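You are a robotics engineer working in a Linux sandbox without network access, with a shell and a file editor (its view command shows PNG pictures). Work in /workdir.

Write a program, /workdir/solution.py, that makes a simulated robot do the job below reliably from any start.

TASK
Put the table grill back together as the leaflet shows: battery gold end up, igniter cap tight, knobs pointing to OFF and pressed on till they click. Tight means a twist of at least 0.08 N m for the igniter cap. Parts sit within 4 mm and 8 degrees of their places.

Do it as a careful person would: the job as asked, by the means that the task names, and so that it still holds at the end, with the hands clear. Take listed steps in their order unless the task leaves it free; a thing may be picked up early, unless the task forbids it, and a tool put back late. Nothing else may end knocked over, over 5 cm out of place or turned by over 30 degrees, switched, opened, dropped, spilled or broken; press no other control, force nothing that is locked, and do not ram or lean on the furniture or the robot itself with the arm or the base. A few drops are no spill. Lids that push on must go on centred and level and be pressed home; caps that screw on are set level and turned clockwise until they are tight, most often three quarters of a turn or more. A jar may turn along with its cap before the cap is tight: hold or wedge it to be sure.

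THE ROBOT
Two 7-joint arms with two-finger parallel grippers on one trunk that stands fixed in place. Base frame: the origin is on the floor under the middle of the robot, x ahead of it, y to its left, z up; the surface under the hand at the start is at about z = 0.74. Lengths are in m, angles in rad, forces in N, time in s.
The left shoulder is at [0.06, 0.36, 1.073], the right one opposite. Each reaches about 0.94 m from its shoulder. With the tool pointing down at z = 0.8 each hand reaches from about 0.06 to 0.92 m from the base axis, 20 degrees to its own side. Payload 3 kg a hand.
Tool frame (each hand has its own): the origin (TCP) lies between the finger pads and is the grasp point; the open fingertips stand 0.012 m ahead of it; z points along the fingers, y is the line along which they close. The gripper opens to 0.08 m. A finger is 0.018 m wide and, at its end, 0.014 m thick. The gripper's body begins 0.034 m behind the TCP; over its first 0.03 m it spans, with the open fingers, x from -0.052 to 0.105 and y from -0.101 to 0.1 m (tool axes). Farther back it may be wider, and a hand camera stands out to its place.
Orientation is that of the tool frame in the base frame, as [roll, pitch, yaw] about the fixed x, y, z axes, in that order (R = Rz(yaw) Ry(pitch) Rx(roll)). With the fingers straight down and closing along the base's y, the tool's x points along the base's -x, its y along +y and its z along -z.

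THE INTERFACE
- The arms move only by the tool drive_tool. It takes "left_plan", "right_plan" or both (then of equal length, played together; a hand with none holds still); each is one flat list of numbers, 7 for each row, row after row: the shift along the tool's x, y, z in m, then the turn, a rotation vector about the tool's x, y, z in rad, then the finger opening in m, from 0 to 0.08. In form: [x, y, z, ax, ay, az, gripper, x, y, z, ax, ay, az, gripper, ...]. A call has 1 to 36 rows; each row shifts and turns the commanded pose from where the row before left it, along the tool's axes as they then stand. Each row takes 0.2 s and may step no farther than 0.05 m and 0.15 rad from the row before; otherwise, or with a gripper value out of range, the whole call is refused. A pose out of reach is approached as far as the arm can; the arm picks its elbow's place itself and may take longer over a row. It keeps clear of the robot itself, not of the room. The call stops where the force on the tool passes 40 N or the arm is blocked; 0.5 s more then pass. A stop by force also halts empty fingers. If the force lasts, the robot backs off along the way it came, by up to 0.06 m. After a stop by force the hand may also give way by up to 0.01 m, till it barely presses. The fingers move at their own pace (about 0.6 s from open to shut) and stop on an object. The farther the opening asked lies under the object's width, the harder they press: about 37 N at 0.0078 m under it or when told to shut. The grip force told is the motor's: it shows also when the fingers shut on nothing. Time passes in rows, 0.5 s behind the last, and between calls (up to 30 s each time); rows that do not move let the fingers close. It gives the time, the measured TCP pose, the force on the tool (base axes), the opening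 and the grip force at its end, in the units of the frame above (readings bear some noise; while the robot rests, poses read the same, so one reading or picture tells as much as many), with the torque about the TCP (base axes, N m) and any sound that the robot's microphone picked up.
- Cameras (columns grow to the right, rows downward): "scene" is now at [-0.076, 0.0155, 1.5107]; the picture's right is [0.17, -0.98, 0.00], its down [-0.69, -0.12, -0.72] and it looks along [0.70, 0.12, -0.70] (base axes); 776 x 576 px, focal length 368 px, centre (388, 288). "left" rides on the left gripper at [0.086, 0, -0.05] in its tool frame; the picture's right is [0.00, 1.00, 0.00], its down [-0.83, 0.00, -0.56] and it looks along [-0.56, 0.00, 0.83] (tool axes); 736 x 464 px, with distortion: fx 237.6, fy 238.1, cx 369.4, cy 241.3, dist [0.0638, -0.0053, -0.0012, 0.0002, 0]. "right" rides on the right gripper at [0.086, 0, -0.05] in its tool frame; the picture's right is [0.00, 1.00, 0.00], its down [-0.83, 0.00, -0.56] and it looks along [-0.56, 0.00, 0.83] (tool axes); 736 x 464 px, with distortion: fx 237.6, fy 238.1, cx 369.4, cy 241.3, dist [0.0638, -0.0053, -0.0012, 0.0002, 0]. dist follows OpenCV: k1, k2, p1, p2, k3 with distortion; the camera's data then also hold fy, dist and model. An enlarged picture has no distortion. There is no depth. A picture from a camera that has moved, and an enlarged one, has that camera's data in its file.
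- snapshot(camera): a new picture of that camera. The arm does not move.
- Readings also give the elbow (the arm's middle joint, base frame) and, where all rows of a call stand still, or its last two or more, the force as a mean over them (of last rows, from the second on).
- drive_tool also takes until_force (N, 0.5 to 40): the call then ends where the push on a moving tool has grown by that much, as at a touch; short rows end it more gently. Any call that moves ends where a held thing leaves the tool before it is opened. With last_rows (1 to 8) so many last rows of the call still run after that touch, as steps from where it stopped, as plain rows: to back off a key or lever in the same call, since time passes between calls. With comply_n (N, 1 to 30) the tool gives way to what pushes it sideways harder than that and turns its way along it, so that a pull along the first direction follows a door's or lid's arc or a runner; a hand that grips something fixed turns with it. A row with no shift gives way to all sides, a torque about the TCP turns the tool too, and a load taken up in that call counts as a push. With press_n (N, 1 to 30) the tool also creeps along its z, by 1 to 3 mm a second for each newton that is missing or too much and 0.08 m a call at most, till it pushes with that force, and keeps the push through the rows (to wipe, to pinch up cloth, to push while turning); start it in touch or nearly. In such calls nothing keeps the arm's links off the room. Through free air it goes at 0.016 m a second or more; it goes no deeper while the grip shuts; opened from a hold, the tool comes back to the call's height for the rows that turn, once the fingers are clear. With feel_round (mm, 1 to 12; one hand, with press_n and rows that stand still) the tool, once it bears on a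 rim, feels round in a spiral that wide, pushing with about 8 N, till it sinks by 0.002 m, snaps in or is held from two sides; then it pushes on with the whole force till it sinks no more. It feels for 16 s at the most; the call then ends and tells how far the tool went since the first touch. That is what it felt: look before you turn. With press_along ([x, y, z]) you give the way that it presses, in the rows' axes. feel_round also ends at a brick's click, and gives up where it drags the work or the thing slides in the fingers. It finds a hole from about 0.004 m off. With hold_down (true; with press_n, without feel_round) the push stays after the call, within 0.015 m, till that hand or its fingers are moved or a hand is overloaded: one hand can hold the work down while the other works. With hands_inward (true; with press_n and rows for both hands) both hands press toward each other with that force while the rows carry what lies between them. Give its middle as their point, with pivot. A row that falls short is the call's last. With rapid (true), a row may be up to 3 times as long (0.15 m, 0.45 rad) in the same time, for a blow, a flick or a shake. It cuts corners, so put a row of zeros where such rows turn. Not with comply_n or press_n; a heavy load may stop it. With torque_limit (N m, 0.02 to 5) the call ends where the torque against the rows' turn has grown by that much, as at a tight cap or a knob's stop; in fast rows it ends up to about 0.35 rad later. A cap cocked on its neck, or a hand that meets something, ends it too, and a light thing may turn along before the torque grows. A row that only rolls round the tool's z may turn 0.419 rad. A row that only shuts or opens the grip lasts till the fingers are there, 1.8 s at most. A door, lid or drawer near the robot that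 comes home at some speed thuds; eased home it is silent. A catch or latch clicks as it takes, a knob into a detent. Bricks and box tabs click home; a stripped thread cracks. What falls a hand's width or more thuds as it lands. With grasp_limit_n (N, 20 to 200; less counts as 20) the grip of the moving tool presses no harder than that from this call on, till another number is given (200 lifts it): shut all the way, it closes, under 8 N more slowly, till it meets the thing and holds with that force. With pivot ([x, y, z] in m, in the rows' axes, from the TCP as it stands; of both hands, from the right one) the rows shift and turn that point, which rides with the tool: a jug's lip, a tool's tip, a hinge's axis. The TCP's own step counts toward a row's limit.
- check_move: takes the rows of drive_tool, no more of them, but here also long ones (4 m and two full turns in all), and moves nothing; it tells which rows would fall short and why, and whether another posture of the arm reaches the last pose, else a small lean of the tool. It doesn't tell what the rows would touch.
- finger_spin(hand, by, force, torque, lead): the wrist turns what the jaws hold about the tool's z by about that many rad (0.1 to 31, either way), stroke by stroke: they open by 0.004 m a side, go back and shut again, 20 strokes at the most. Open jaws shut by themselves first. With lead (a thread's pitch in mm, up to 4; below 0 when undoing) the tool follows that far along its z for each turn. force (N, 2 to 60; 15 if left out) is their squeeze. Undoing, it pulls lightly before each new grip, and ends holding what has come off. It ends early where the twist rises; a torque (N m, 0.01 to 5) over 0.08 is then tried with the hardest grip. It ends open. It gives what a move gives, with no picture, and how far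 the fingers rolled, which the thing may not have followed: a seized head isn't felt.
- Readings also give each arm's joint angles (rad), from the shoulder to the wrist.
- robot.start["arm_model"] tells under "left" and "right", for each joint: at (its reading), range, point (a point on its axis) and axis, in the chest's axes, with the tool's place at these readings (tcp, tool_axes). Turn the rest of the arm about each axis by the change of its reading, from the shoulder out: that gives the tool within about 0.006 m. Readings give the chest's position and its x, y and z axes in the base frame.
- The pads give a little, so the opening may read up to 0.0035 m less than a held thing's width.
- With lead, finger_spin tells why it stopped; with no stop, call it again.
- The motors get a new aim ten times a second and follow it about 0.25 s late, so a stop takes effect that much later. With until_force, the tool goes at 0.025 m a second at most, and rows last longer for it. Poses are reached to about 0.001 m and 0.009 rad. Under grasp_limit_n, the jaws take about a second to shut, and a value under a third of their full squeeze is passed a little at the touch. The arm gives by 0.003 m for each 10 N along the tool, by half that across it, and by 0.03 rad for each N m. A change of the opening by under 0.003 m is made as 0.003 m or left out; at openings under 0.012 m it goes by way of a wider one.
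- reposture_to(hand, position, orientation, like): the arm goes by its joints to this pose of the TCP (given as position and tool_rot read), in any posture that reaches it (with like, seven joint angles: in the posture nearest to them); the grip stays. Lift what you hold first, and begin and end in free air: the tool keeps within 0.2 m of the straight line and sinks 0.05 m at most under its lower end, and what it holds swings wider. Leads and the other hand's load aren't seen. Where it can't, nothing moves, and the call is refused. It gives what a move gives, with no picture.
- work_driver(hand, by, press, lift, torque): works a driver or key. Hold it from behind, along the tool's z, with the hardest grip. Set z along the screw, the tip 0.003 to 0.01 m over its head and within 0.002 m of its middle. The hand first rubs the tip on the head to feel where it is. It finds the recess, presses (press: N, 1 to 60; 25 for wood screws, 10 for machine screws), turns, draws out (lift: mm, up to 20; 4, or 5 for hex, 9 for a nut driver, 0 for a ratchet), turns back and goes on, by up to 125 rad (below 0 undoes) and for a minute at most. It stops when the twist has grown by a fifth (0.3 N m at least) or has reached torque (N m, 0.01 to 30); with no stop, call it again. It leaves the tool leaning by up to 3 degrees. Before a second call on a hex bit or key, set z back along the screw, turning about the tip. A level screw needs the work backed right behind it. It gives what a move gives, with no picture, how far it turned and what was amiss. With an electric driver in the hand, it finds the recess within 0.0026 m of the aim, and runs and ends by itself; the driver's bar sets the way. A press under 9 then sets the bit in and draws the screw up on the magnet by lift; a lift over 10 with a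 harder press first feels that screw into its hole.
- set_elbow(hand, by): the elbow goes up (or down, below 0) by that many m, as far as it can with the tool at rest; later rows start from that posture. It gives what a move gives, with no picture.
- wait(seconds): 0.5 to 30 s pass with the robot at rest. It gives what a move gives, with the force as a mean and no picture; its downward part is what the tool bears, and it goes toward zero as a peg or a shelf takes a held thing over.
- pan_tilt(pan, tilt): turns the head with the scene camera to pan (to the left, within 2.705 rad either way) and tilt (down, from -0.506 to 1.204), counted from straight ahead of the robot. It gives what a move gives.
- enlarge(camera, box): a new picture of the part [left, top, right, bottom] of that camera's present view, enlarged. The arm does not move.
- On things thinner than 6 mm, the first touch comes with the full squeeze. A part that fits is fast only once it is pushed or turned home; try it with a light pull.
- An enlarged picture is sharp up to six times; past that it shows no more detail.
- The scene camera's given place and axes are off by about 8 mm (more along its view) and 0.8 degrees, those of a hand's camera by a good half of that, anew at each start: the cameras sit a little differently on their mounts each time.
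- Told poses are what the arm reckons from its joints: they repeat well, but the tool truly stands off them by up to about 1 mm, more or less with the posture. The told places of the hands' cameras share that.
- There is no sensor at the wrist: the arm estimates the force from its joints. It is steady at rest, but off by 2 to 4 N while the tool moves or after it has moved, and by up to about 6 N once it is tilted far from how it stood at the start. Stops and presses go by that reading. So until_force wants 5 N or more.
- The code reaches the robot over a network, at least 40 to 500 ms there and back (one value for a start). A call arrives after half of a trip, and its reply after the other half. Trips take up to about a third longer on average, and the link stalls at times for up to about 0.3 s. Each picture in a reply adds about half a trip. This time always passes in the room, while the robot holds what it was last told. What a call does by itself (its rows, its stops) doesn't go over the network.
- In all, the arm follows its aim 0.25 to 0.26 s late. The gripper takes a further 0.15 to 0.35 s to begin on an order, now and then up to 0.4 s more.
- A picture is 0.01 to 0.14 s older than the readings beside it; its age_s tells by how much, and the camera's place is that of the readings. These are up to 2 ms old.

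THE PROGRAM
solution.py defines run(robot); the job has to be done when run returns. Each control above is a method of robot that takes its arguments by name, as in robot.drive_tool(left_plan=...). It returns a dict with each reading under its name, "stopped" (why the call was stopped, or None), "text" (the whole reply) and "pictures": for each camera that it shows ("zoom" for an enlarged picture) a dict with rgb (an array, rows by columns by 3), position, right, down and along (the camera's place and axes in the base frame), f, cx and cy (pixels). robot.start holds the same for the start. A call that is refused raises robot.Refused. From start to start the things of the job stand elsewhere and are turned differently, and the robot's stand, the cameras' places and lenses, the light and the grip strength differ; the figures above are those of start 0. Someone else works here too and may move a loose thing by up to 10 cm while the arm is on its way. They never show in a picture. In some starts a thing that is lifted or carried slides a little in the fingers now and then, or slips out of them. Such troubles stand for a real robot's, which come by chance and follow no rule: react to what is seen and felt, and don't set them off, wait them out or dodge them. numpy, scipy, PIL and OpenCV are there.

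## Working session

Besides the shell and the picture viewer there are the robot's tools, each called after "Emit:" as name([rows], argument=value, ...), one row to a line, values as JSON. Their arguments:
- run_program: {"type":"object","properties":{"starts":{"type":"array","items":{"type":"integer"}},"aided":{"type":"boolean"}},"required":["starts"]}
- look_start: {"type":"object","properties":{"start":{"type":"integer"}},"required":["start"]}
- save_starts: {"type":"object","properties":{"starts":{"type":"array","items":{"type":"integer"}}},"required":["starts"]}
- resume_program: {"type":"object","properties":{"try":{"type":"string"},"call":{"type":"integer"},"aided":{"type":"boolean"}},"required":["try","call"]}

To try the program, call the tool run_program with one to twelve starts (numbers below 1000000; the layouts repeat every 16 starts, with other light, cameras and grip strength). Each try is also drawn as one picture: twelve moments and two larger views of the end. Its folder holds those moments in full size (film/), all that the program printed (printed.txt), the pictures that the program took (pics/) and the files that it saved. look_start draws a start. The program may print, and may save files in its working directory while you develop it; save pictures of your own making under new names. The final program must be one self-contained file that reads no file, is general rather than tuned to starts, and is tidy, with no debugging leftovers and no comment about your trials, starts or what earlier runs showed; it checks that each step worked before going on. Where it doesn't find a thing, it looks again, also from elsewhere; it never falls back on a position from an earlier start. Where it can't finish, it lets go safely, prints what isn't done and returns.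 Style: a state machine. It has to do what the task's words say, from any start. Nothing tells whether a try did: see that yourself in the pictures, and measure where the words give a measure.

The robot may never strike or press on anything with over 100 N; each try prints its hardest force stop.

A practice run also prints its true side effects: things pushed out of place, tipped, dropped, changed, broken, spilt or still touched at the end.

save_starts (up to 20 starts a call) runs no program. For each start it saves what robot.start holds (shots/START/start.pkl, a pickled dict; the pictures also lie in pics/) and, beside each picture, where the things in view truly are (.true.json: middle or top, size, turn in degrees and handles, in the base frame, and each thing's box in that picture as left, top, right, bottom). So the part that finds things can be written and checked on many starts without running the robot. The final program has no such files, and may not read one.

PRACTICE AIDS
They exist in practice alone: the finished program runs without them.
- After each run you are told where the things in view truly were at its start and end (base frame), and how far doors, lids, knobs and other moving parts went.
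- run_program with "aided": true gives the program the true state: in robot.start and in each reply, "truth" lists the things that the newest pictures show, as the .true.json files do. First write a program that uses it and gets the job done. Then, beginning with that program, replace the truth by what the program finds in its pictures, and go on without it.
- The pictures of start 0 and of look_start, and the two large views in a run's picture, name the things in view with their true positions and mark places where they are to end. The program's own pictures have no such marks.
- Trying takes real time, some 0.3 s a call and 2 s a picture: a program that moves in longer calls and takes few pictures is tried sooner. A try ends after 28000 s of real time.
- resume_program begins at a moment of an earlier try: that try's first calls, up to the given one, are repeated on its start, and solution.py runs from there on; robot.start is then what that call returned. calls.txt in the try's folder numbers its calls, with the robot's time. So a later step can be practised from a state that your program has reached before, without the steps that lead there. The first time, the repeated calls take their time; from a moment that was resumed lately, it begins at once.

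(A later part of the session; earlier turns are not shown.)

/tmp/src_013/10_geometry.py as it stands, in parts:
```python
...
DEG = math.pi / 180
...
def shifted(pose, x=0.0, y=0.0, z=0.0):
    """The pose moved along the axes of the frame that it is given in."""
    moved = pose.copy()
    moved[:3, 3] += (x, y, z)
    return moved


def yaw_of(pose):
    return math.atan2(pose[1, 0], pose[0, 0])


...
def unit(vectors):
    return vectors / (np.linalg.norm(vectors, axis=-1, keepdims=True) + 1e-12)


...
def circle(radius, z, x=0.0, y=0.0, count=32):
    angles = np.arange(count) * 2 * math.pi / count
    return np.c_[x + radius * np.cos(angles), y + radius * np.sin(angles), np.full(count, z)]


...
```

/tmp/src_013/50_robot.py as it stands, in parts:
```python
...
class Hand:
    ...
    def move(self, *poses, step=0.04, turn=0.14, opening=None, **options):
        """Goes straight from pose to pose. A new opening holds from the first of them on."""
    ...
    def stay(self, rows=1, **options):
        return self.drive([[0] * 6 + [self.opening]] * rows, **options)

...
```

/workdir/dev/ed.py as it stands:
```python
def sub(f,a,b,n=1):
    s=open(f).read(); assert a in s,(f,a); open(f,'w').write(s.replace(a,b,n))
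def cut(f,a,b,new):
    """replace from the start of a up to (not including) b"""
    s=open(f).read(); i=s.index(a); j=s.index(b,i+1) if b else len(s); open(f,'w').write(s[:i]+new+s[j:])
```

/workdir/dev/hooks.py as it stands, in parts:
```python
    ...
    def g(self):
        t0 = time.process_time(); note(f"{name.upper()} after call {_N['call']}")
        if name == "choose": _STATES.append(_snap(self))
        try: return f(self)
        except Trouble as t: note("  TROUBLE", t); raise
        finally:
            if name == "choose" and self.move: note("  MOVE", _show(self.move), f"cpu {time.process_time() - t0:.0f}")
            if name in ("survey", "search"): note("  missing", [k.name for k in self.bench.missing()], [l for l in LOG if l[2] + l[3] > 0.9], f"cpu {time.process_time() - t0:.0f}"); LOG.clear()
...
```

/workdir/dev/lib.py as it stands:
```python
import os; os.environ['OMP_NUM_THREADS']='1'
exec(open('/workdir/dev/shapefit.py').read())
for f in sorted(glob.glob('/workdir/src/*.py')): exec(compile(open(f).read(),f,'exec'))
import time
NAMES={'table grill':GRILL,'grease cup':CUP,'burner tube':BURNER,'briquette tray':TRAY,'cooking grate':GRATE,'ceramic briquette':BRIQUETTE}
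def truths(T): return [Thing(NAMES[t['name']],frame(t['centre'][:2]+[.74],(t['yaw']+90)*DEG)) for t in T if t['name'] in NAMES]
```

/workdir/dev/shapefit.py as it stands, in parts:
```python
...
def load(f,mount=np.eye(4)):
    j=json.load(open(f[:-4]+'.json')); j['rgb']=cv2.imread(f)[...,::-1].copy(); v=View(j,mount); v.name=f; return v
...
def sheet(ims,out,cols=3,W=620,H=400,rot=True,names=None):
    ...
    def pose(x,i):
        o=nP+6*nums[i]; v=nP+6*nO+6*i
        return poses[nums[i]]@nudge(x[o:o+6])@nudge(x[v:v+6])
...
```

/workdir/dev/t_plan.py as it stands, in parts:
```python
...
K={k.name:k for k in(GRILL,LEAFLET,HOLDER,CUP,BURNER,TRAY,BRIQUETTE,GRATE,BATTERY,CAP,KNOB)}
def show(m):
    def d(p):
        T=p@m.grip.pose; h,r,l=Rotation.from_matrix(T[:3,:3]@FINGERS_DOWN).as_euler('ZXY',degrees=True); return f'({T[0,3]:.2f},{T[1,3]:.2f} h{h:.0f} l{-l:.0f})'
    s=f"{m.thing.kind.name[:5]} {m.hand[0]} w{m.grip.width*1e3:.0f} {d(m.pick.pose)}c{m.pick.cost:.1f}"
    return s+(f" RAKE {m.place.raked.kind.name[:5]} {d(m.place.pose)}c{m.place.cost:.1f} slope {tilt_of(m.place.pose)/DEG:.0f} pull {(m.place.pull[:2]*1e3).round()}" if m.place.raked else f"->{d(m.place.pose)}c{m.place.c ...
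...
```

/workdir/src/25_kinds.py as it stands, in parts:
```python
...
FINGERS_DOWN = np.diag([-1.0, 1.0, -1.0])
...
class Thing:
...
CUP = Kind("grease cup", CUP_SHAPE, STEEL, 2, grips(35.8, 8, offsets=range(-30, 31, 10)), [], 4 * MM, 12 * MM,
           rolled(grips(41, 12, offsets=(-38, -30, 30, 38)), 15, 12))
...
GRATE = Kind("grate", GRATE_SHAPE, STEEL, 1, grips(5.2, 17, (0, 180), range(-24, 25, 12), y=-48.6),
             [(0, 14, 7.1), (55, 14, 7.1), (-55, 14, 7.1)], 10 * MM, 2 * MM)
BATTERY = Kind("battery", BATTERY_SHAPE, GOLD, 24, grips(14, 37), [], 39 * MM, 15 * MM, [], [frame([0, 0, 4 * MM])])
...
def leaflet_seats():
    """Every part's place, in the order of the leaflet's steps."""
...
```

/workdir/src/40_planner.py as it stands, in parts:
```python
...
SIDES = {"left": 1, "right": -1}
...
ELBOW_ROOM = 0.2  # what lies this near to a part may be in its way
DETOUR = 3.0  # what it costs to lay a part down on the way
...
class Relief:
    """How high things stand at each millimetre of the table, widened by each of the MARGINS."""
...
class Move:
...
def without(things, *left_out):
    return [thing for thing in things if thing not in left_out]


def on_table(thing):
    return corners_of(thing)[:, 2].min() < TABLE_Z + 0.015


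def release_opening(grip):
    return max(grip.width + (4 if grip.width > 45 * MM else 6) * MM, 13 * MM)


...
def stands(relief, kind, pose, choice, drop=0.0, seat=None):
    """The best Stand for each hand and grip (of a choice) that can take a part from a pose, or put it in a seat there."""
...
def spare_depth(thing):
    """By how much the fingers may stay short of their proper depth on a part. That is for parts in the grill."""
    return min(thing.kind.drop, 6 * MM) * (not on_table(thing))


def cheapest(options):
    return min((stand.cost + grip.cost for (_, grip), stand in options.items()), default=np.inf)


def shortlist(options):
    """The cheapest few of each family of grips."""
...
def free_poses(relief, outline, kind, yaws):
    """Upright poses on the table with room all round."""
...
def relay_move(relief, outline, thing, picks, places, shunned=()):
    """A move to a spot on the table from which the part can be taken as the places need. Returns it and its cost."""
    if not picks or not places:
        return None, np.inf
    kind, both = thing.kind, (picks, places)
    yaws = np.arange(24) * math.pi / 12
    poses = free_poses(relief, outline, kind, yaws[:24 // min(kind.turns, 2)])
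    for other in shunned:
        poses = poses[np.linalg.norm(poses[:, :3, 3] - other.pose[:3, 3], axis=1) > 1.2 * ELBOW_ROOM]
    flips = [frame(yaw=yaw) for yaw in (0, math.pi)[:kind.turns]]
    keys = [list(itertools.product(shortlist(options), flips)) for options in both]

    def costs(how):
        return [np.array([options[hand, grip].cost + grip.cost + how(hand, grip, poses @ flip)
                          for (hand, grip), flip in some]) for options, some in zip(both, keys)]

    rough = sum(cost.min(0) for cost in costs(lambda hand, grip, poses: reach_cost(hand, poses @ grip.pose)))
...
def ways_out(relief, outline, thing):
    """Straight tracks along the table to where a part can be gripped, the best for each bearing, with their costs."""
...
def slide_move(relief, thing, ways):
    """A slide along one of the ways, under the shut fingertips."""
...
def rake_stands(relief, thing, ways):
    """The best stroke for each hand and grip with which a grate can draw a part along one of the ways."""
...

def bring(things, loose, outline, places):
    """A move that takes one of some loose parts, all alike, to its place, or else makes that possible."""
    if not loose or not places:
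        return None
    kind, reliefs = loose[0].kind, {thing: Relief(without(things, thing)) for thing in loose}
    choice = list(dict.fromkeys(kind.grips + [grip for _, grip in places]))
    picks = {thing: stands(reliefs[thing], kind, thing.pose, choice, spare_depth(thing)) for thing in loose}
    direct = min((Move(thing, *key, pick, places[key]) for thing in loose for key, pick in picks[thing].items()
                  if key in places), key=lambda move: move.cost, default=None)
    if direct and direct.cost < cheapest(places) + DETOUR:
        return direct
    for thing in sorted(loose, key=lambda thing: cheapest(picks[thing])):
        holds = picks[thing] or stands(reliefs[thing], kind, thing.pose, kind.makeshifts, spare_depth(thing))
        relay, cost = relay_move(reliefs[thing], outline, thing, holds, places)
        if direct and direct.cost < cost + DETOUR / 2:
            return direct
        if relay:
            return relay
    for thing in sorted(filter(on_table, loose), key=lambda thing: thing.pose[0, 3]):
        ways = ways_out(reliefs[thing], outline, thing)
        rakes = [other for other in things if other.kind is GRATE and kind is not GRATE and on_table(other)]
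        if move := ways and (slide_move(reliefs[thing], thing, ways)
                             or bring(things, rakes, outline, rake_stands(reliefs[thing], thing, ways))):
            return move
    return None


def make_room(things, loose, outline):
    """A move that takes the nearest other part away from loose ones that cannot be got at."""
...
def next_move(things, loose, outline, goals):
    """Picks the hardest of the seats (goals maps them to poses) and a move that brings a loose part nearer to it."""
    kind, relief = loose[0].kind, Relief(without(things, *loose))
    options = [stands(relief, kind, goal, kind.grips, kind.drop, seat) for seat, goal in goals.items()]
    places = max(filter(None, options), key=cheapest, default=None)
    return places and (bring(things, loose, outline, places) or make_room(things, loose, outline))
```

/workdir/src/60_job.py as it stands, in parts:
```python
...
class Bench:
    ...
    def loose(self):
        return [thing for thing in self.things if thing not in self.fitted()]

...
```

```bash
cd /workdir && cat /tmp/a.txt | head -40; ls runs/013_start0 runs/013_start0/film | head -40; ls shots; cat dev/shapefit.py | head -70
```

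```text
== start 2
   grate l w5 (0.68,0.25 h-5 l5)c0.1->(0.61,-0.13 h-90 l5)c0.0 RELAY 5 s
   grate r w5 (0.61,-0.18 h90 l15)c0.0 RAKE briqu (0.70,-0.17 h80 l-19)c1.2 slope 34 pull [-16. -93.] 3 s
   grate l w0 (0.87,0.27 h-66 l6)c0.6->(0.74,0.37 h-66 l6)c1.4 RELAY 3 s
  moves,bad (27, 0) time 34
== start 13
   briqu r w41 (0.88,-0.16 h19 l30)c2.4->(0.64,-0.30 h60 l30)c0.0 RELAY 1 s
   grate l w5 (0.66,0.28 h5 l-0)c0.5->(0.62,0.26 h-0 l-0)c0.0 RELAY 2 s
   grate r w5 (0.60,0.26 h-0 l40)c0.2 RAKE greas (0.90,-0.30 h-20 l20)c6.6 slope 20 pull [-88.  32.] 2 s
   grate r w5 (0.60,0.26 h-0 l25)c0.6 RAKE greas (0.83,-0.24 h-20 l5)c5.6 slope 20 pull [-21.   8.] 7 s
   knob r w11 (0.82,-0.25 h125 l-5)c0.5->(0.67,-0.37 h45 l-5)c0.0 RELAY 1 s
   grate r w5 (0.60,0.26 h-0 l25)c0.6 RAKE greas (0.83,-0.25 h-0 l5)c1.0 slope 20 pull [-22.   0.] 5 s
   grate r w5 (0.60,0.26 h-0 l25)c0.6 RAKE greas (0.82,-0.25 h-0 l5)c1.2 slope 20 pull [-22.   0.] 5 s
   grate r w5 (0.60,0.26 h-0 l30)c0.4 RAKE greas (0.84,-0.28 h30 l10)c1.2 slope 20 pull [-81. -47.] 8 s
   grate r w5 (0.60,0.26 h-0 l25)c0.6 RAKE greas (0.79,-0.29 h70 l-9)c0.3 slope 34 pull [ -8. -21.] 28 s
   grate r w5 (0.60,0.26 h180 l-25)c0.6 RAKE greas (0.72,-0.20 h60 l2)c0.3 slope 27 pull [11. 19.] 20 s
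   grate r w5 (0.60,0.26 h180 l-25)c0.6 RAKE greas (0.73,-0.19 h60 l-5)c0.3 slope 20 pull [11. 19.] 27 s
   grate r w5 (0.60,0.26 h-0 l25)c0.6 RAKE greas (0.81,-0.26 h90 l-9)c0.3 slope 34 pull [  0. -22.] 30 s
   grate r w5 (0.60,0.26 h-0 l25)c0.6 RAKE greas (0.81,-0.27 h90 l-9)c0.2 slope 34 pull [  0. -22.] 27 s
   grate r w5 (0.60,0.26 h-0 l25)c0.6 RAKE greas (0.79,-0.30 h70 l-9)c0.3 slope 34 pull [ -8. -21.] 22 s
   grate r w5 (0.60,0.26 h-0 l25)c0.6 RAKE greas (0.78,-0.32 h60 l5)c0.4 slope 20 pull [-11. -19.] 12 s
   grate r w5 (0.60,0.26 h180 l-25)c0.6 RAKE greas (0.69,-0.23 h80 l2)c0.9 slope 27 pull [ 8. 45.] 9 s
   grate r w5 (0.60,0.26 h-0 l25)c0.6 RAKE greas (0.79,-0.29 h70 l-9)c0.3 slope 34 pull [ -8. -21.] 28 s
   grate r w5 (0.60,0.26 h-0 l25)c0.6 RAKE greas (0.79,-0.30 h70 l-9)c0.3 slope 34 pull [ -8. -21.] 20 s
   grate r w5 (0.60,0.26 h-0 l25)c0.6 RAKE greas (0.78,-0.31 h60 l-9)c0.4 slope 34 pull [-11. -19.] 16 s
   grate r w5 (0.60,0.26 h-0 l25)c0.6 RAKE greas (0.75,-0.32 h40 l5)c0.7 slope 20 pull [-17. -14.] 12 s
   grate r w5 (0.60,0.26 h-0 l25)c0.6 RAKE greas (0.75,-0.32 h50 l-9)c0.7 slope 34 pull [-14. -17.] 9 s
   grate r w5 (0.60,0.26 h-0 l25)c0.6 RAKE greas (0.75,-0.34 h60 l-9)c0.6 slope 34 pull [-11. -19.] 6 s
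   ignit r w31 (0.74,-0.35 h75 l-0)c0.4->(0.63,0.01 h15 l-0)c0.0 RELAY 2 s
   grate r w5 (0.60,0.26 h-0 l25)c0.6 RAKE greas (0.75,-0.35 h60 l-9)c0.5 slope 34 pull [-11. -19.] 7 s
   grate r w5 (0.60,0.26 h180 l-25)c0.6 RAKE greas (0.69,-0.27 h70 l9)c1.0 slope 34 pull [ 8. 21.] 4 s
   grate r w5 (0.60,0.26 h180 l-25)c0.6 RAKE greas (0.71,-0.26 h60 l2)c0.6 slope 27 pull [17. 29.] 5 s
   grate r w5 (0.60,0.26 h-0 l25)c0.6 RAKE greas (0.75,-0.33 h50 l-9)c0.3 slope 34 pull [-14. -17.] 9 s
   grate r w5 (0.60,0.26 h180 l-25)c0.6 RAKE greas (0.68,-0.26 h90 l2)c0.4 slope 27 pull [ 0. 22.] 6 s
   grate r w5 (0.60,0.26 h180 l-25)c0.6 RAKE greas (0.72,-0.24 h60 l-5)c0.7 slope 20 pull [11. 19.] 4 s
   grate r w5 (0.60,0.26 h-0 l25)c0.6 RAKE greas (0.75,-0.31 h50 l-9)c0.3 slope 34 pull [-14. -17.] 8 s
   grate r w5 (0.60,0.26 h-0 l25)c0.6 RAKE greas (0.80,-0.30 h90 l-9)c0.7 slope 34 pull [  0. -22.] 3 s
   grate r w5 (0.60,0.26 h180 l-25)c0.6 RAKE greas (0.68,-0.26 h90 l2)c0.4 slope 27 pull [ 0. 22.] 6 s
   grate r w5 (0.60,0.26 h-0 l25)c0.6 RAKE greas (0.80,-0.30 h90 l-9)c0.7 slope 34 pull [  0. -22.] 3 s
   grate r w5 (0.60,0.26 h180 l-25)c0.6 RAKE greas (0.68,-0.26 h90 l2)c0.4 slope 27 pull [ 0. 22.] 5 s
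runs/013_start0:
calls.txt
dev.pkl
film
film.png
log.txt
pics
printed.txt
solution.py

runs/013_start0/film:
00_0s.png
01_41s.png
02_85s.png
03_113s.png
04_162s.png
05_229s.png
06_322s.png
07_454s.png
08_631s.png
09_743s.png
10_875s.png
11_995s.png
0
1
10
11
12
13
14
15
2
3
4
5
6
7
8
9
import sys, glob, json, os
exec(open('/workdir/src/10_geometry.py').read()); exec(open('/workdir/src/30_vision.py').read())
np.set_printoptions(precision=3, suppress=True, linewidth=200)
def load(f,mount=np.eye(4)):
    j=json.load(open(f[:-4]+'.json')); j['rgb']=cv2.imread(f)[...,::-1].copy(); v=View(j,mount); v.name=f; return v
def overlay(v,shape,pose,blockers=(),gain=1.3,crop=True,im=None):
    t=Trace(v,shape,pose,blockers,3000); 
    if im is None: im=np.clip(v.rgb[...,::-1]*gain,0,255).astype(np.uint8).copy()
    if len(t.index)<2: return im
    ok=t.hits(pose)
    for p,o in zip(t.pixels,ok): cv2.circle(im,(int(p[0]*16),int(p[1]*16)),18,(0,255,0) if o else (255,0,255),-1,cv2.LINE_AA,4)
    if crop:
        lo=np.maximum(t.pixels.min(0)-25,0).astype(int); hi=(t.pixels.max(0)+25).astype(int); im=im[lo[1]:hi[1],lo[0]:hi[0]]
    return im
def sheet(ims,out,cols=3,W=620,H=400,rot=True,names=None):
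    a=[]
    for k,i in enumerate(ims):
        s=min(W/i.shape[1],H/i.shape[0]); i=cv2.resize(i,None,fx=s,fy=s,interpolation=cv2.INTER_AREA if s<1 else cv2.INTER_CUBIC)
        if rot: i=i[::-1,::-1]
        c=np.zeros((H,W,3),np.uint8); c[:min(H,i.shape[0]),:min(W,i.shape[1])]=i[:H,:W]; a.append(c)
        if names: cv2.putText(c,str(names[k]),(3,14),0,0.5,(0,255,255),1)
    while len(a)%cols: a.append(np.zeros((H,W,3),np.uint8))
    cv2.imwrite(out,np.vstack([np.hstack(a[i:i+cols]) for i in range(0,len(a),cols)]))
def refine(maker,params,free,obs,reaches=(2,1.5,1,.7,.5,.5),prior=3.0,viewplay=(.4e-3,1.5e-3),objplay=(5e-3,5e-3,1e-3,0,0,.1),verbose=True):
    """obs: list of [view, object number]; poses list is obs.poses. Fits the shape's numbers, object poses and a small play per view."""
    views,nums,poses=obs['views'],obs['nums'],obs['poses']; blockers=obs.get('blockers',[()]*len(views))
    p0=np.array([params[k] for k in free],float); nP=len(free); nO=len(poses); nV=len(views)
    x=np.zeros(nP+6*nO+6*nV); sig=np.r_[np.full(nP,prior),np.tile(objplay,nO),np.tile([viewplay[0]]*3+[viewplay[1]]*3,nV)]+1e-9
    def par(x): return {**params,**dict(zip(free,p0+x[:nP]))}
    def pose(x,i):
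        o=nP+6*nums[i]; v=nP+6*nO+6*i
        return poses[nums[i]]@nudge(x[o:o+6])@nudge(x[v:v+6])
    for reach in reaches:
        sh=maker(**par(x)); base=sh.points.copy(); d=[]
        for k in range(nP):
            y=x.copy(); y[k]+=.01; c=sh.corners; sh.corners=np.vstack([s.corners for s in maker(**par(y)).solids]); d.append((sh.samples()[0]-base)/.01); sh.corners=c
        x0=x.copy(); tr=[Trace(v,sh,pose(x,i),blockers[i],2500) for i,v in enumerate(views)]
        for i,t in enumerate(tr):
            if len(t.index)>5: t.match(pose(x,i),reach*1e-3)
        for it in range(4):
            A=np.diag(1/sig**2); b=x/sig**2
            for i,t in enumerate(tr):
                if len(t.index)<=5: continue
                def res(y):
                    t.points=base[t.index]+sum((y[k]-x0[k])*d[k][t.index] for k in range(nP)); return t.misses(pose(y,i))
                cols=list(range(nP))+list(range(nP+6*nums[i],nP+6*nums[i]+6))+list(range(nP+6*nO+6*i,nP+6*nO+6*i+6))
                r=res(x); J=[]
                for c in cols:
                    y=x.copy(); e=.01 if c<nP else 1e-5; y[c]+=e; J.append((res(y)-r)/e)
                J=np.array(J); bl=np.maximum(reach*1e-3/4,.6/t.scale); w=t.weight/(1+(r/bl)**2)/(2*bl)**2
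                A[np.ix_(cols,cols)]+=(J*w)@J.T; b[cols]+=(J*w)@r
            x=x-np.linalg.solve(A,b)
    sd=np.sqrt(np.diag(np.linalg.inv(A))); out=par(x); sh=maker(**out)
    if verbose: print(', '.join(f'{k}={out[k]:.2f}(±{sd[i]:.2f})' for i,k in enumerate(free)))
    ps=[pose(x,i) for i in range(nV)]
    obs['poses']=[poses[k]@nudge(x[nP+6*k:nP+6*k+6]) for k in range(nO)]
    return out,sh,ps
import pickle
def D(k):
    d=pickle.load(open(f'/workdir/data/s{k}.pkl','rb'))
    for p in d['log']: p['rgb']=cv2.imdecode(p['jpg'],1)[...,::-1].copy()
    d['truth']=json.load(open(f'/workdir/shots/{k%16}/pics/000_scene.true.json'))['things']
    return d
def toolof(p):
    T=np.eye(4); T[:3,3]=p['tool'][0]; T[:3,:3]=p['tool'][1]; return T
```

View /workdir/start0/pics/000_scene.png

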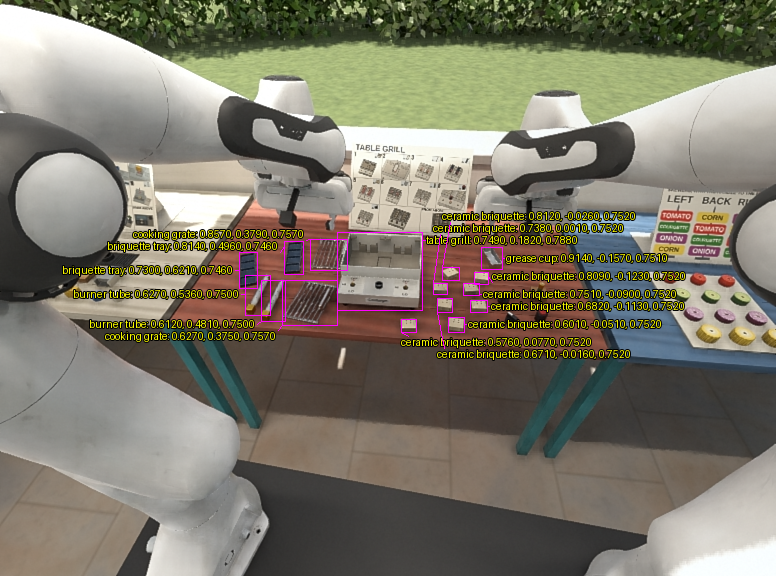

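```bash
cd /workdir && cat > /tmp/d13.py <<'EOF'
import sys; sys.argv=['x']
exec(open('/workdir/dev/t_plan.py').read())
def top(out,things,mark=None,ways=()):
    h=Relief(things).heights[:,0].reshape(Relief.SIZE); im=cv2.applyColorMap(np.uint8(np.clip((h-.74)/.11,0,1)**.6*255),cv2.COLORMAP_VIRIDIS)
    px=lambda p:np.int32((np.asarray(p)[...,:2]-Relief.CORNER)*1e3)[...,::-1].copy()
    cv2.polylines(im,[px(out)],True,(255,255,255),2)
    if mark: cv2.circle(im,tuple(map(int,px(mark.pose[:3,3]))),6,(0,0,255),-1)
    y=int((things[0].pose[1,3]+.8)*1e3); return im[200:780,max(y-660,0):y+660][::-1,::-1]
out,W=pickle.load(open('data/w13.pkl','rb')); things=[Thing(K[n],p) for n,p in W]
G=things[0]; seats=leaflet_seats(); cup=[t for t in things if t.kind is CUP][0]
ims=[top(out,things,cup)]
print(G.pose[:3,3],yaw_of(G.pose)/DEG, yaw_of(cup.pose)/DEG)
for it in range(5):
    relief=Relief(without(things,cup)); places=stands(relief,CUP,G.pose@seats[0].pose,CUP.grips,CUP.drop,seats[0]); picks=stands(relief,CUP,cup.pose,CUP.grips); ms=stands(relief,CUP,cup.pose,CUP.makeshifts)
    print('places',len(places),cheapest(places),'picks',len(picks),'makeshifts',len(ms),'free',len(free_poses(relief,out,CUP,np.arange(12)*math.pi/12)))
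    m=next_move(things,[cup],out,{seats[0]:G.pose@seats[0].pose}); print(show(m))
    if m.place.raked: m.place.raked.pose=shifted(m.place.raked.pose,*(m.place.pull-.01*unit(m.place.pull)))
    else: m.thing.pose=m.place.pose
ims.append(top(out,things,cup))
sheet(ims,'pics/t.png',1,1320,580,rot=False)
EOF
python3 /tmp/d13.py
```

```text
[0.783 0.117 0.74 ] 18.353732327134388 163.7279470685031
places 88 0.760214621568093 picks 12 makeshifts 26 free 1925
briqu r w41 (0.88,-0.16 h19 l30)c2.4->(0.64,-0.30 h60 l30)c0.0 RELAY
places 88 0.760214621568093 picks 12 makeshifts 32 free 2122
grate l w5 (0.66,0.28 h5 l-0)c0.5->(0.62,0.26 h-0 l-0)c0.0 RELAY
places 88 0.760214621568093 picks 12 makeshifts 32 free 2120
grate r w5 (0.60,0.26 h-0 l40)c0.2 RAKE greas (0.90,-0.30 h-20 l20)c6.6 slope 20 pull [-88.  32.]
places 88 0.760214621568093 picks 72 makeshifts 73 free 2120
grate r w5 (0.60,0.26 h-0 l25)c0.6 RAKE greas (0.83,-0.24 h-20 l5)c5.6 slope 20 pull [-21.   8.]
places 88 0.760214621568093 picks 64 makeshifts 102 free 2120
knob r w11 (0.82,-0.25 h125 l-5)c0.5->(0.67,-0.37 h45 l-5)c0.0 RELAY
```

View /workdir/pics/t.png

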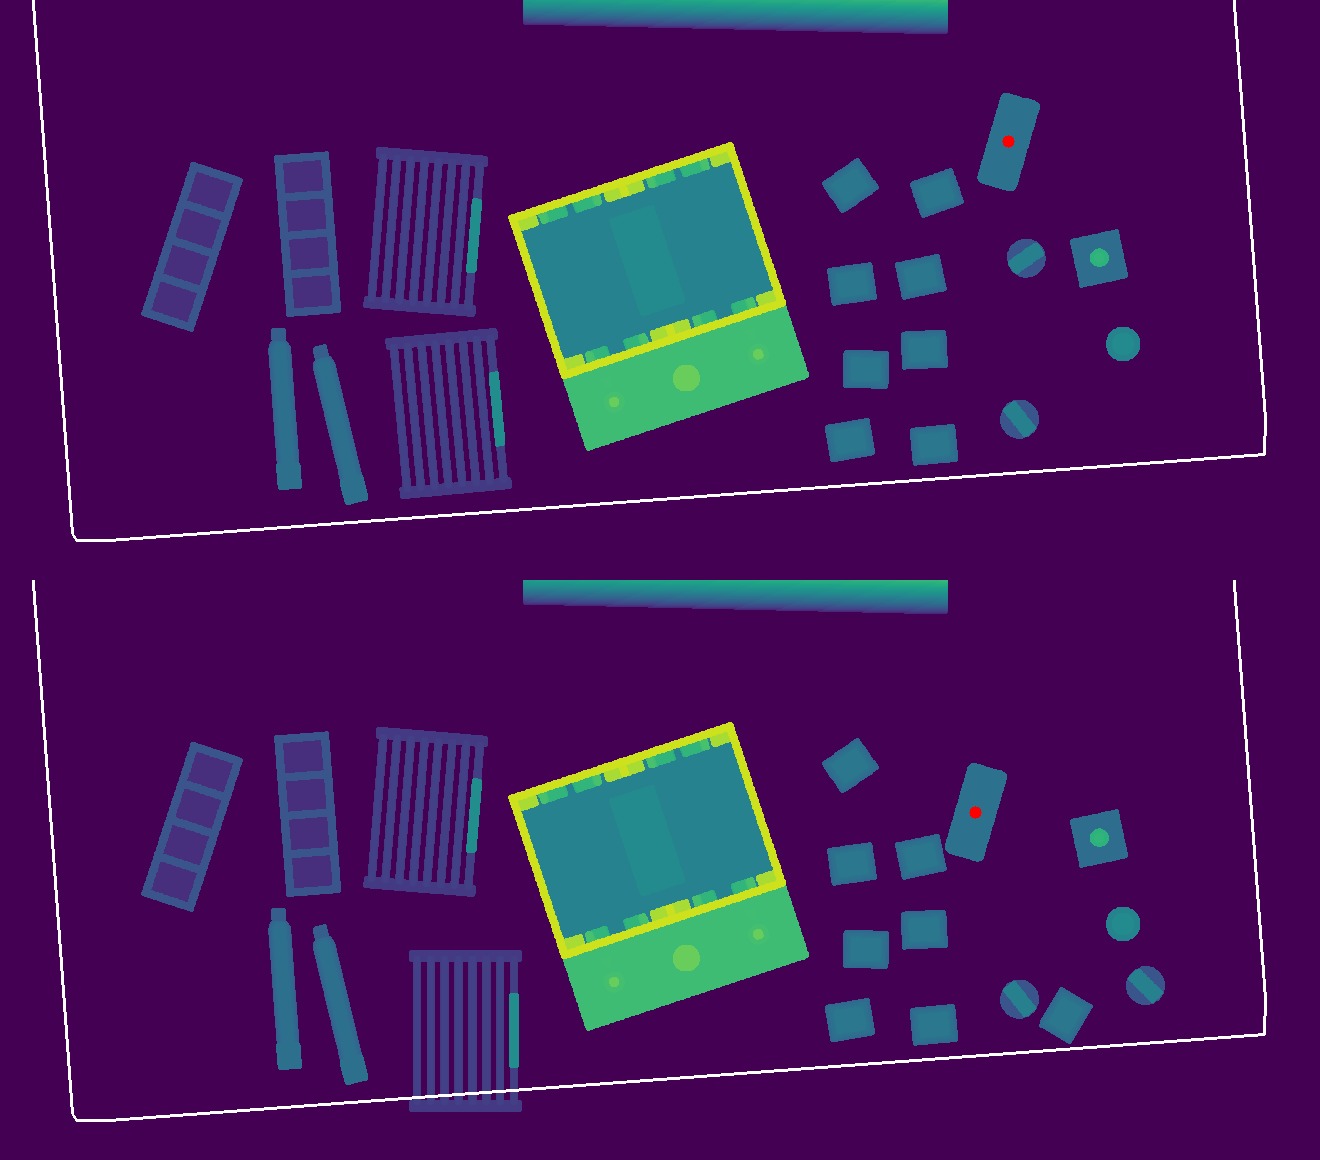

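```bash
cd /workdir && cat > /tmp/d13b.py <<'EOF'
import sys; sys.argv=['x']
exec(open('/workdir/dev/t_plan.py').read())
def gs(h,g,s): 
    hh,r,l=Rotation.from_matrix(g.pose[:3,:3]@FINGERS_DOWN).as_euler('ZXY',degrees=True); T=s.pose@g.pose
    return f"{h[0]} l{-l:.0f} x{g.pose[0,3]*1e3:.0f} h{Rotation.from_matrix(T[:3,:3]@FINGERS_DOWN).as_euler('ZXY',degrees=True)[0]:.0f} c{s.cost+g.cost:.1f}"
for k in range(14):
    out,W=pickle.load(open(f'data/w{k}.pkl','rb')); things=[Thing(K[n],p) for n,p in W]
    G=things[0]; seats=leaflet_seats(); cup=[t for t in things if t.kind is CUP][0]
    relief=Relief(without(things,cup)); places=stands(relief,CUP,G.pose@seats[0].pose,CUP.grips,CUP.drop,seats[0]); picks=stands(relief,CUP,cup.pose,CUP.grips)
    print(k,G.pose[:2,3],round(yaw_of(G.pose)/DEG),{h:sum(a==h for a,_ in places) for h in SIDES},{h:sum(a==h for a,_ in picks) for h in SIDES})
    if k==13:
        for h in SIDES: print([gs(a,g,places[a,g]) for a,g in sorted(places,key=lambda k:k[1].cost+places[k].cost) if a==h and g.opening>.045])
        print([gs(a,g,picks[a,g]) for a,g in picks])
        print([gs(a,g,places[a,g]) for a,g in shortlist(places)])
        print([gs(a,g,picks[a,g]) for a,g in shortlist(picks)])
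        t=time.time(); m=relay_move(relief,out,cup,picks,places); print(m[1],time.time()-t)
EOF
python3 /tmp/d13b.py
```

```text
0 [0.749 0.181] 5 {'left': 88, 'right': 0} {'left': 0, 'right': 40}
1 [0.737 0.196] -3 {'left': 88, 'right': 0} {'left': 0, 'right': 58}
2 [0.767 0.047] -19 {'left': 70, 'right': 4} {'left': 0, 'right': 160}
3 [0.744 0.147] 8 {'left': 88, 'right': 0} {'left': 0, 'right': 86}
4 [0.745 0.041] -11 {'left': 88, 'right': 42} {'left': 0, 'right': 174}
5 [0.713 0.092] -2 {'left': 86, 'right': 40} {'left': 0, 'right': 198}
6 [ 0.787 -0.009] 0 {'left': 12, 'right': 22} {'left': 0, 'right': 70}
7 [0.709 0.08 ] 4 {'left': 88, 'right': 58} {'left': 0, 'right': 66}
8 [0.725 0.081] 2 {'left': 88, 'right': 36} {'left': 0, 'right': 78}
9 [0.705 0.202] 4 {'left': 92, 'right': 0} {'left': 0, 'right': 164}
10 [0.739 0.189] 1 {'left': 88, 'right': 0} {'left': 0, 'right': 198}
11 [0.75  0.093] 1 {'left': 88, 'right': 2} {'left': 0, 'right': 150}
12 [0.759 0.131] -12 {'left': 88, 'right': 0} {'left': 0, 'right': 124}
13 [0.783 0.117] 18 {'left': 88, 'right': 0} {'left': 0, 'right': 12}
['l l5 x-20 h18 c0.8', 'l l10 x-21 h18 c0.8', 'l l5 x-10 h18 c0.8', 'l l-15 x-9 h-162 c0.8', 'l l-10 x-9 h-162 c0.9', 'l l-5 x0 h-162 c0.9', 'l l10 x-11 h18 c0.9', 'l l5 x-30 h18 c0.9', 'l l-0 x-20 h18 c1.0', 'l l-0 x-30 h18 c1.1', 'l l-15 x-19 h-162 c1.1', 'l l-20 x-18 h-162 c1.2', 'l l-0 x-10 h18 c1.2', 'l l-5 x-10 h-162 c1.3', 'l l15 x-11 h18 c1.3', 'l l-10 x1 h-162 c1.3', 'l l15 x-21 h18 c1.3', 'l l-10 x-19 h-162 c1.3', 'l l-25 x-18 h-162 c1.4', 'l l10 x-31 h18 c1.5', 'l l5 x-0 h18 c1.5', 'l l-20 x-28 h-162 c1.5', 'l l-5 x10 h-162 c1.5', 'l l-0 x20 h-162 c1.5', 'l l-5 x-30 h18 c1.5', 'l l-0 x30 h-162 c1.6', 'l l-15 x-29 h-162 c1.6', 'l l10 x-1 h18 c1.6', 'l l-5 x20 h-162 c1.6', 'l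 l-5 x-20 h18 c1.6', 'l l-25 x-28 h-162 c1.6', 'l l-0 x10 h-162 c1.6', 'l l-20 x-8 h-162 c1.6', 'l l-0 x0 h18 c1.7', 'l l-5 x30 h-162 c1.8', 'l l-10 x-29 h-162 c1.9', 'l l-30 x-28 h-162 c2.0', 'l l15 x-1 h18 c2.2', 'l l15 x-31 h18 c2.4', 'l l-30 x-18 h-162 c2.9', 'l l-15 x1 h-162 c3.5', 'l l-35 x-27 h-162 c3.5', 'l l-25 x-8 h-162 c4.1', 'l l5 x10 h18 c4.2']
[]
['r l30 x-32 h-16 c4.0', 'r l30 x-32 h-16 c3.8', 'r l35 x-33 h-16 c6.1', 'r l35 x-33 h-16 c6.5', 'r l35 x-23 h-16 c4.8', 'r l35 x-23 h-16 c5.2', 'r l-35 x23 h164 c3.9', 'r l-35 x23 h164 c4.3', 'r l-35 x33 h164 c4.7', 'r l-35 x33 h164 c4.5', 'r l-30 x32 h164 c4.1', 'r l-30 x32 h164 c3.9']
['l l5 x-20 h18 c0.8', 'l l-15 x-9 h-162 c0.8', 'l l15 x-11 h18 c1.3']
['r l30 x-32 h-16 c3.8', 'r l-30 x32 h164 c3.9']
inf 0.05769634246826172
```

```bash
cd /workdir && cat > /tmp/e.py <<'EOF'
exec(open('dev/ed.py').read())
f='src/40_planner.py'
cut(f,'def bring(',None,'''def make_room(things, kept, spots, outline):
    """A move that takes the part nearest to some spots (poses) away from them. The kept parts stay."""
    def nearness(other):
        return min(np.linalg.norm((other.pose - spot)[:3, 3]) for spot in spots)

    for other in sorted(filter(movable, without(things, *kept)), key=nearness):
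        if nearness(other) < ELBOW_ROOM:
            relief = Relief(without(things, other))
            picks = stands(relief, other.kind, other.pose, other.kind.grips)
            if move := relay_move(relief, outline, other, picks, picks, spots)[0]:
                return move
    return None


def bring(things, loose, outline, places):
    """A move that takes one of some loose parts, all alike, to its place, or else makes that possible."""
    if not loose or not places:
        return None
    kind, reliefs = loose[0].kind, {thing: Relief(without(things, thing)) for thing in loose}
    choice = list(dict.fromkeys(kind.grips + [grip for _, grip in places]))
    picks = {thing: stands(reliefs[thing], kind, thing.pose, choice, spare_depth(thing))
             or stands(reliefs[thing], kind, thing.pose, kind.makeshifts, spare_depth(thing)) for thing in loose}
    direct = min((Move(thing, *key, pick, places[key]) for thing in loose for key, pick in picks[thing].items()
                  if key in places), key=lambda move: move.cost, default=None)
    if direct and direct.cost < cheapest(places) + DETOUR:
        return direct
    at_hand = sorted(filter(picks.get, loose), key=lambda thing: cheapest(picks[thing]))
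    for thing in at_hand:
        relay, cost = relay_move(reliefs[thing], outline, thing, picks[thing], places)
        if direct or relay:
            return direct if direct and direct.cost < cost + DETOUR / 2 else relay
    for thing in at_hand:
        wish = relay_move(Relief(without(things, *filter(movable, things))), outline, thing, picks[thing], places)[0]
        if move := wish and make_room(things, [thing], [wish.place.pose], outline):
            return move
    for thing in sorted(filter(on_table, without(loose, *at_hand)), key=lambda thing: thing.pose[0, 3]):
        ways = ways_out(reliefs[thing], outline, thing)
        rakes = [other for other in things if other.kind is GRATE and kind is not GRATE and on_table(other)]
        if move := ways and (slide_move(reliefs[thing], thing, ways)
                             or bring(things, rakes, outline, rake_stands(reliefs[thing], thing, ways))):
            return move
    return None


def next_move(things, loose, outline, goals):
    """Picks the hardest of the seats (goals maps them to poses) and a move that brings a loose part nearer to it."""
    kind, relief = loose[0].kind, Relief(without(things, *loose))
    options = [stands(relief, kind, goal, kind.grips, kind.drop, seat) for seat, goal in goals.items()]
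    places = max(filter(None, options), key=cheapest, default=None)
    return places and (bring(things, loose, outline, places)
                       or make_room(things, loose, [thing.pose for thing in loose], outline))
''')
sub(f,'''    for other in shunned:
        poses = poses[np.linalg.norm(poses[:, :3, 3] - other.pose[:3, 3], axis=1) > 1.2 * ELBOW_ROOM]''','''    for spot in shunned:
        poses = poses[np.linalg.norm((poses - spot)[:, :3, 3], axis=1) > 1.2 * ELBOW_ROOM]''')
sub(f,'''def release_opening(''','''def movable(thing):
    return bool(thing.kind.grips) and thing.kind is not BATTERY and on_table(thing)


def release_opening(''')
EOF
python3 /tmp/e.py; (timeout 550 python3 dev/t_plan.py 13 0 3 4 7 11 1 > /tmp/a.txt 2>&1 &) ; timeout 550 python3 dev/t_plan.py 2 5 6 8 9 10 12 > /tmp/b.txt 2>&1; sleep 20; cat /tmp/a.txt /tmp/b.txt | cut -c1-150
```

```text
== start 13
   briqu r w41 (0.64,-0.16 h5 l-0)c0.2->(0.66,-0.39 h45 l-0)c0.0 RELAY 2 s
   grate l w0 (0.79,0.37 h-44 l-0)c0.0->(0.68,0.43 h-44 l-0)c1.1 RELAY 4 s
  moves,bad (27, 0) time 29
== start 0
   grate l w0 (0.80,0.39 h-73 l-0)c0.0->(0.62,0.49 h-73 l-0)c1.4 RELAY 4 s
  moves,bad (24, 0) time 24
== start 3
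   briqu r w52 (0.69,-0.04 h57 l10)c0.4->(0.64,-0.08 h80 l10)c0.0 RELAY 2 s
   grate l w0 (0.81,0.38 h-59 l-0)c0.0->(0.65,0.47 h-59 l-0)c1.3 RELAY 4 s
  moves,bad (25, 0) time 31
== start 4
   grate l w0 (0.86,0.25 h-83 l2)c0.8->(0.72,0.36 h-83 l2)c1.4 RELAY 3 s
  moves,bad (25, 0) time 29
== start 7
   grate l w0 (0.66,0.32 h-49 l-0)c0.0->(0.66,0.40 h-49 l-0)c0.5 RELAY 4 s
  moves,bad (23, 0) time 31
== start 11
   grate l w0 (0.67,0.32 h-49 l-0)c0.0->(0.67,0.41 h-49 l-0)c0.5 RELAY 5 s
   grate l w0 (0.84,0.31 h-64 l3)c0.2->(0.67,0.41 h-64 l3)c1.4 RELAY 3 s
  moves,bad (24, 0) time 29
== start 1
   briqu r w53 (0.81,0.03 h70 l30)c0.7->(0.67,-0.04 h145 l30)c0.0 RELAY 1 s
   grate l w0 (0.82,0.43 h-55 l-0)c0.2->(0.79,0.52 h-55 l-0)c0.5 RELAY 4 s
  moves,bad (26, 0) time 29
== start 2
   grate l w5 (0.68,0.25 h-5 l5)c0.1->(0.61,-0.13 h-90 l5)c0.0 RELAY 4 s
   grate r w5 (0.61,-0.18 h90 l15)c0.0 RAKE briqu (0.70,-0.17 h80 l-19)c1.2 slope 34 pull [-16. -93.] 3 s
   grate l w0 (0.87,0.27 h-66 l6)c0.6->(0.74,0.37 h-66 l6)c1.4 RELAY 2 s
  moves,bad (27, 0) time 38
== start 5
   briqu r w49 (0.75,-0.10 h113 l10)c0.1->(0.61,-0.14 h60 l10)c0.0 RELAY 2 s
   briqu r w52 (0.83,-0.07 h76 l30)c0.5->(0.59,-0.14 h140 l30)c0.0 RELAY 1 s
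   grate l w0 (0.67,0.32 h-64 l-0)c0.0->(0.67,0.41 h-64 l-0)c0.5 RELAY 5 s
   grate l w0 (0.83,0.34 h-47 l-0)c0.3->(0.70,0.41 h-47 l-0)c1.1 RELAY 3 s
  moves,bad (25, 0) time 35
== start 6
   briqu r w40 (0.78,-0.17 h109 l15)c2.5->(0.62,-0.17 h10 l15)c0.0 RELAY 2 s
   briqu r w50 (0.90,-0.19 h56 l35)c1.2->(0.75,-0.25 h65 l35)c0.0 RELAY 1 s
   grate l w0 (0.85,0.25 h-53 l4)c0.7->(0.75,0.31 h-53 l4)c1.2 RELAY 4 s
  moves,bad (25, 0) time 28
== start 8
   briqu r w40 (0.85,-0.08 h65 l35)c3.1->(0.60,-0.17 h-175 l35)c0.0 RELAY 1 s
   grate l w0 (0.80,0.35 h-46 l-0)c0.0->(0.70,0.41 h-46 l-0)c1.0 RELAY 4 s
  moves,bad (26, 0) time 33
== start 9
   grate l w5 (0.86,0.37 h8 l5)c0.9->(0.78,0.44 h-75 l5)c0.0 RELAY 9 s
   grate l w5 (0.78,0.44 h-75 l-25)c0.0 RAKE briqu (0.79,0.05 h-150 l-5)c1.4 slope 20 pull [-144.  -83.] 8 s
   grate l w0 (0.63,0.43 h-53 l-0)c0.0->(0.62,0.52 h-53 l-0)c0.5 RELAY 4 s
  moves,bad (26, 0) time 45
== start 10
   grate l w5 (0.88,0.39 h19 l10)c1.8->(0.71,0.47 h-45 l10)c0.0 RELAY 5 s
   grate l w5 (0.71,0.47 h-45 l-35)c0.0 RAKE briqu (0.81,0.03 h-150 l-15)c2.1 slope 20 pull [-165.  -95.] 4 s
  moves,bad (24, 0) time 29
== start 12
   briqu r w53 (0.82,-0.06 h59 l20)c0.5->(0.66,-0.09 h70 l20)c0.0 RELAY 1 s
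   grate r w5 (0.61,0.29 h1 l40)c1.1 RAKE briqu (0.86,-0.14 h10 l20)c1.0 slope 20 pull [-199.  -35.] 10 s
   grate l w0 (0.82,0.37 h-44 l-0)c0.1->(0.79,0.45 h-44 l-0)c0.5 RELAY 4 s
  moves,bad (27, 0) time 40
```

```bash
cd /workdir && python3 dev/lg.py '013_start3' | head -30 | cut -c1-220; head -c 1500 runs/013_start3/calls.txt; python3 dev/lg.py 013_start3 0 40 | cut -c1-200 | head -70
```

```text
== /workdir/runs/013_start3

   ! TROUBLE the right camera does not show the grill
   ! TROUBLE the right camera does not show the grill |SU .87
62 grease cup r w36 l20 r0 x-22  up0 RELAY cpu 1 |AP .77 x8.7
   ! c69 t137 r 4 z=62.7 w=29.6 F [-0.1 1.2 -0.3] Tz=0.16 stopped in row 4 (right hand): the held thing left the tool; the commanded pose is now the measured one | stopped in row 4 (right hand): the held 
   ! TROUBLE the grease cup has not come along |SU .86
77 grease cup r w36 l20 r0 x-22  up0 RELAY cpu 0 |AP .77 x7.2 y4.2 |CA 1.00 P2.1 |CH .97 x1.2 z2.4
93 grease cup l w36 l-0 r0 x-10  up0 cpu 1 |AP .62 x-3.6 y-5.3 |CA .90 x-8.6 z6.4 P-1.4 |AI .43 x1.5
   ! TROUBLE the grill is no longer where it was |CA .95 x2.6 P4.2 |CH .98
116 grease cup l w36 l-0 r0 x-10  up0 cpu 0 |AP .97 |CA .96 |AI .46 x3.9 y4.1
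   ! TROUBLE the grill is no longer where it was |CA .98 x-1.5 z6.5 P8.6 |CH 1.00 x-1.2
138 grease cup l w36 l-0 r0 x-10  up0 RELAY cpu 0
1 3.1 s drive_tool
2 6.4 s drive_tool
3 6.5 s enlarge
4 15.5 s drive_tool
5 16.5 s wait
6 16.6 s enlarge
7 17.8 s wait
8 17.9 s enlarge
9 21.4 s drive_tool
10 22.4 s wait
11 22.5 s enlarge
12 26.4 s drive_tool
13 27.5 s wait
14 27.5 s enlarge
15 31.9 s drive_tool
16 37.5 s drive_tool
17 38.6 s wait
18 38.6 s enlarge
19 39.8 s wait
20 39.9 s enlarge
21 43.4 s drive_tool
22 44.5 s wait
23 44.5 s enlarge
24 48.4 s drive_tool
25 49.5 s wait
26 49.5 s enlarge
27 51.3 s wait
28 56.4 s drive_tool
29 56.4 s enlarge
30 65.9 s drive_tool
31 67.0 s wait
32 67.1 s enlarge
33 68.3 s wait
34 68.3 s enlarge
35 71.9 s drive_tool
36 72.9 s wait
37 73.0 s enlarge
38 76.9 s drive_tool
39 77.9 s wait
40 78.0 s enlarge
41 79.8 s wait
42 85.0 s drive_tool
43 85.0 s enlarge
44 92.4 s drive_tool
45 93.5 s wait
46 93.5 s enlarge
47 94.7 s wait
48 94.8 s enlarge
49 99.1 s drive_tool
50 100.2 s wait
51 100.2 s enlarge
52 104.1 s drive_tool
53 105.2 s wait
54 105.2 s enlarge
55 110.6 s drive_tool
56 110.6 s enlarge
57 110.9 s enlarge
58 111.3 s enlarge
59 112.2 s enlarge
60 116.5 s enlarge
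61 116.6 s enlarge
62 119.8 s enlarge
63 126.6 s drive_tool
64 127.7 s wait
65 127.8 s enlarge
66 131.0 s drive_tool
67 133.6 s drive_tool
68 135.5 s drive_tool
69 136.7 s drive_tool
70 138.2 s wait
71 143.0 s drive_tool
72 143.0 s enlarge
73 143.4 s enlarge
74 144.3 s enlarge
75 148.6 s enlarge
76 148.8 s enlarge
77 151.6 s enlarge
78 158.3 s drive_tool
79 159.3 s wait
80 159.4 s enlarge
81 162.6 s drive_tool
82 165.
FIND_GRILL after call 0
 c1 t3 l 12 z=410.5 w=80.1 F [-0.7 -1.4 -0.1] Tz=0.43 err [0.1 0.4 0.5] [0 0 -2.]
 c2 t6 r 13 z=409.9 w=80.1 F [1.1 1.2 0.7] Tz=0.25 err [0 0 -0.1] [-4.0 -2.0 0.]
CALIBRATE_HAND after call 3
 c4 t16 l 17 z=179.9 w=19.9 F [0.6 0.3 -0.8] Tz=0.19 err [0 0.1 -0.1] [-1.0 -1.0 2.]
 fit0 pic2 20 s=0.97 mm [-1.0 4.3 -2.6] deg [-0.2 0 -0.1]
 fit1 pic3 grill s=0.83 mm [-13.1 -14.1 -0.4] deg [-0.1 0.1 0.5]
 c9 t21 l 13 z=180.9 w=19.9 F [0.8 0.4 0.5] Tz=0.32 err [0.3 0.8 0.9] [3.0 -2.0 1.]
 fit2 pic4 grill s=0.87 mm [0 0.4 -0.1] deg [0.1 -0.1 0 ]
 c12 t26 l 15 z=178.9 w=19.9 F [-0.3 0.3 0.4] Tz=0.24 err [0.1 0.1 -1.1] [1.0 0 1.]
 fit3 pic5 grill s=0.81 mm [0.5 0.4 0.4] deg [0 0 -0.]
CALIBRATE_HAND after call 14
 c15 t32 l 17 z=410.6 w=19.9 F [0.9 -0.4 0.4] Tz=0.17 err [0.8 1.3 0.6] [-2.0 5.0 -2.]
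 c16 t38 r 22 z=181.3 w=20.1 F [1.1 -0.5 0.5] Tz=0.33 err [-0.4 0.6 1.6] [6.0 2.0 2.]
 fit4 pic6 20 s=0.91 mm [-2.2 -6.6 -4.8] deg [-0.1 -0.1 0.3]
 fit5 pic7 grill s=0.80 mm [0.7 2.5 1.1] deg [0.2 -0.2 -0.5]
 c21 t43 r 13 z=180.2 w=20.1 F [0.5 0.8 0 ] Tz=0.17 err [0.2 0.4 0.5] [-2.0 1.0 -5.]
 fit6 pic8 grill s=0.77 mm [-0.9 0.3 0.4] deg [0.2 -0.2 0.1]
 c24 t48 r 15 z=179.9 w=20.1 F [0 0.7 0.2] Tz=0.18 err [0.1 0.3 0.2] [3.0 5.0 -1.]
 fit7 pic9 grill s=0.60 mm [0.8 -0.5 0.7] deg [-0.1 0.8 0 ]
 TROUBLE the right camera does not show the grill
RECOVER after call 26
FIND_GRILL after call 27
 c28 t56 r 22 z=411.9 w=20.1 F [0.6 0.5 -0.2] Tz=0.27 err [1.4 -0.1 1.9] [-1.0 -3.0 6.]
CALIBRATE_HAND after call 29
 c30 t66 r 22 z=177.7 w=20.1 F [0.9 1.0 0 ] Tz=0.12 err [1.1 -0.7 -2.3] [-6.0 -4.0 1.]
 fit8 pic11 20 s=0.89 mm [0.1 0.4 0.1] deg [0.3 0.1 -0.3]
 fit9 pic12 grill s=0.81 mm [-12.2 -9.9 1.9] deg [0.3 -0.2 0.4]
 c35 t72 r 13 z=180.6 w=20.1 F [1.3 0.4 -1.0 ] Tz=0.27 err [0.6 -0.1 0.6] [0 5.0 -2.]
 fit10 pic13 grill s=0.76 mm [-0.9 0.1 0.2] deg [0.2 -0.3 0.1]
 c38 t77 r 15 z=180 w=20.1 F [1.2 0.6 0.9] Tz=0.21 err [-0.8 0.3 0 ] [4.0 -5.0 -1.]
 fit11 pic14 grill s=0.64 mm [2.2 0.4 3.8] deg [0.1 -0.1 0.1]
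 TROUBLE the right camera does not show the grill
RECOVER after call 40
```

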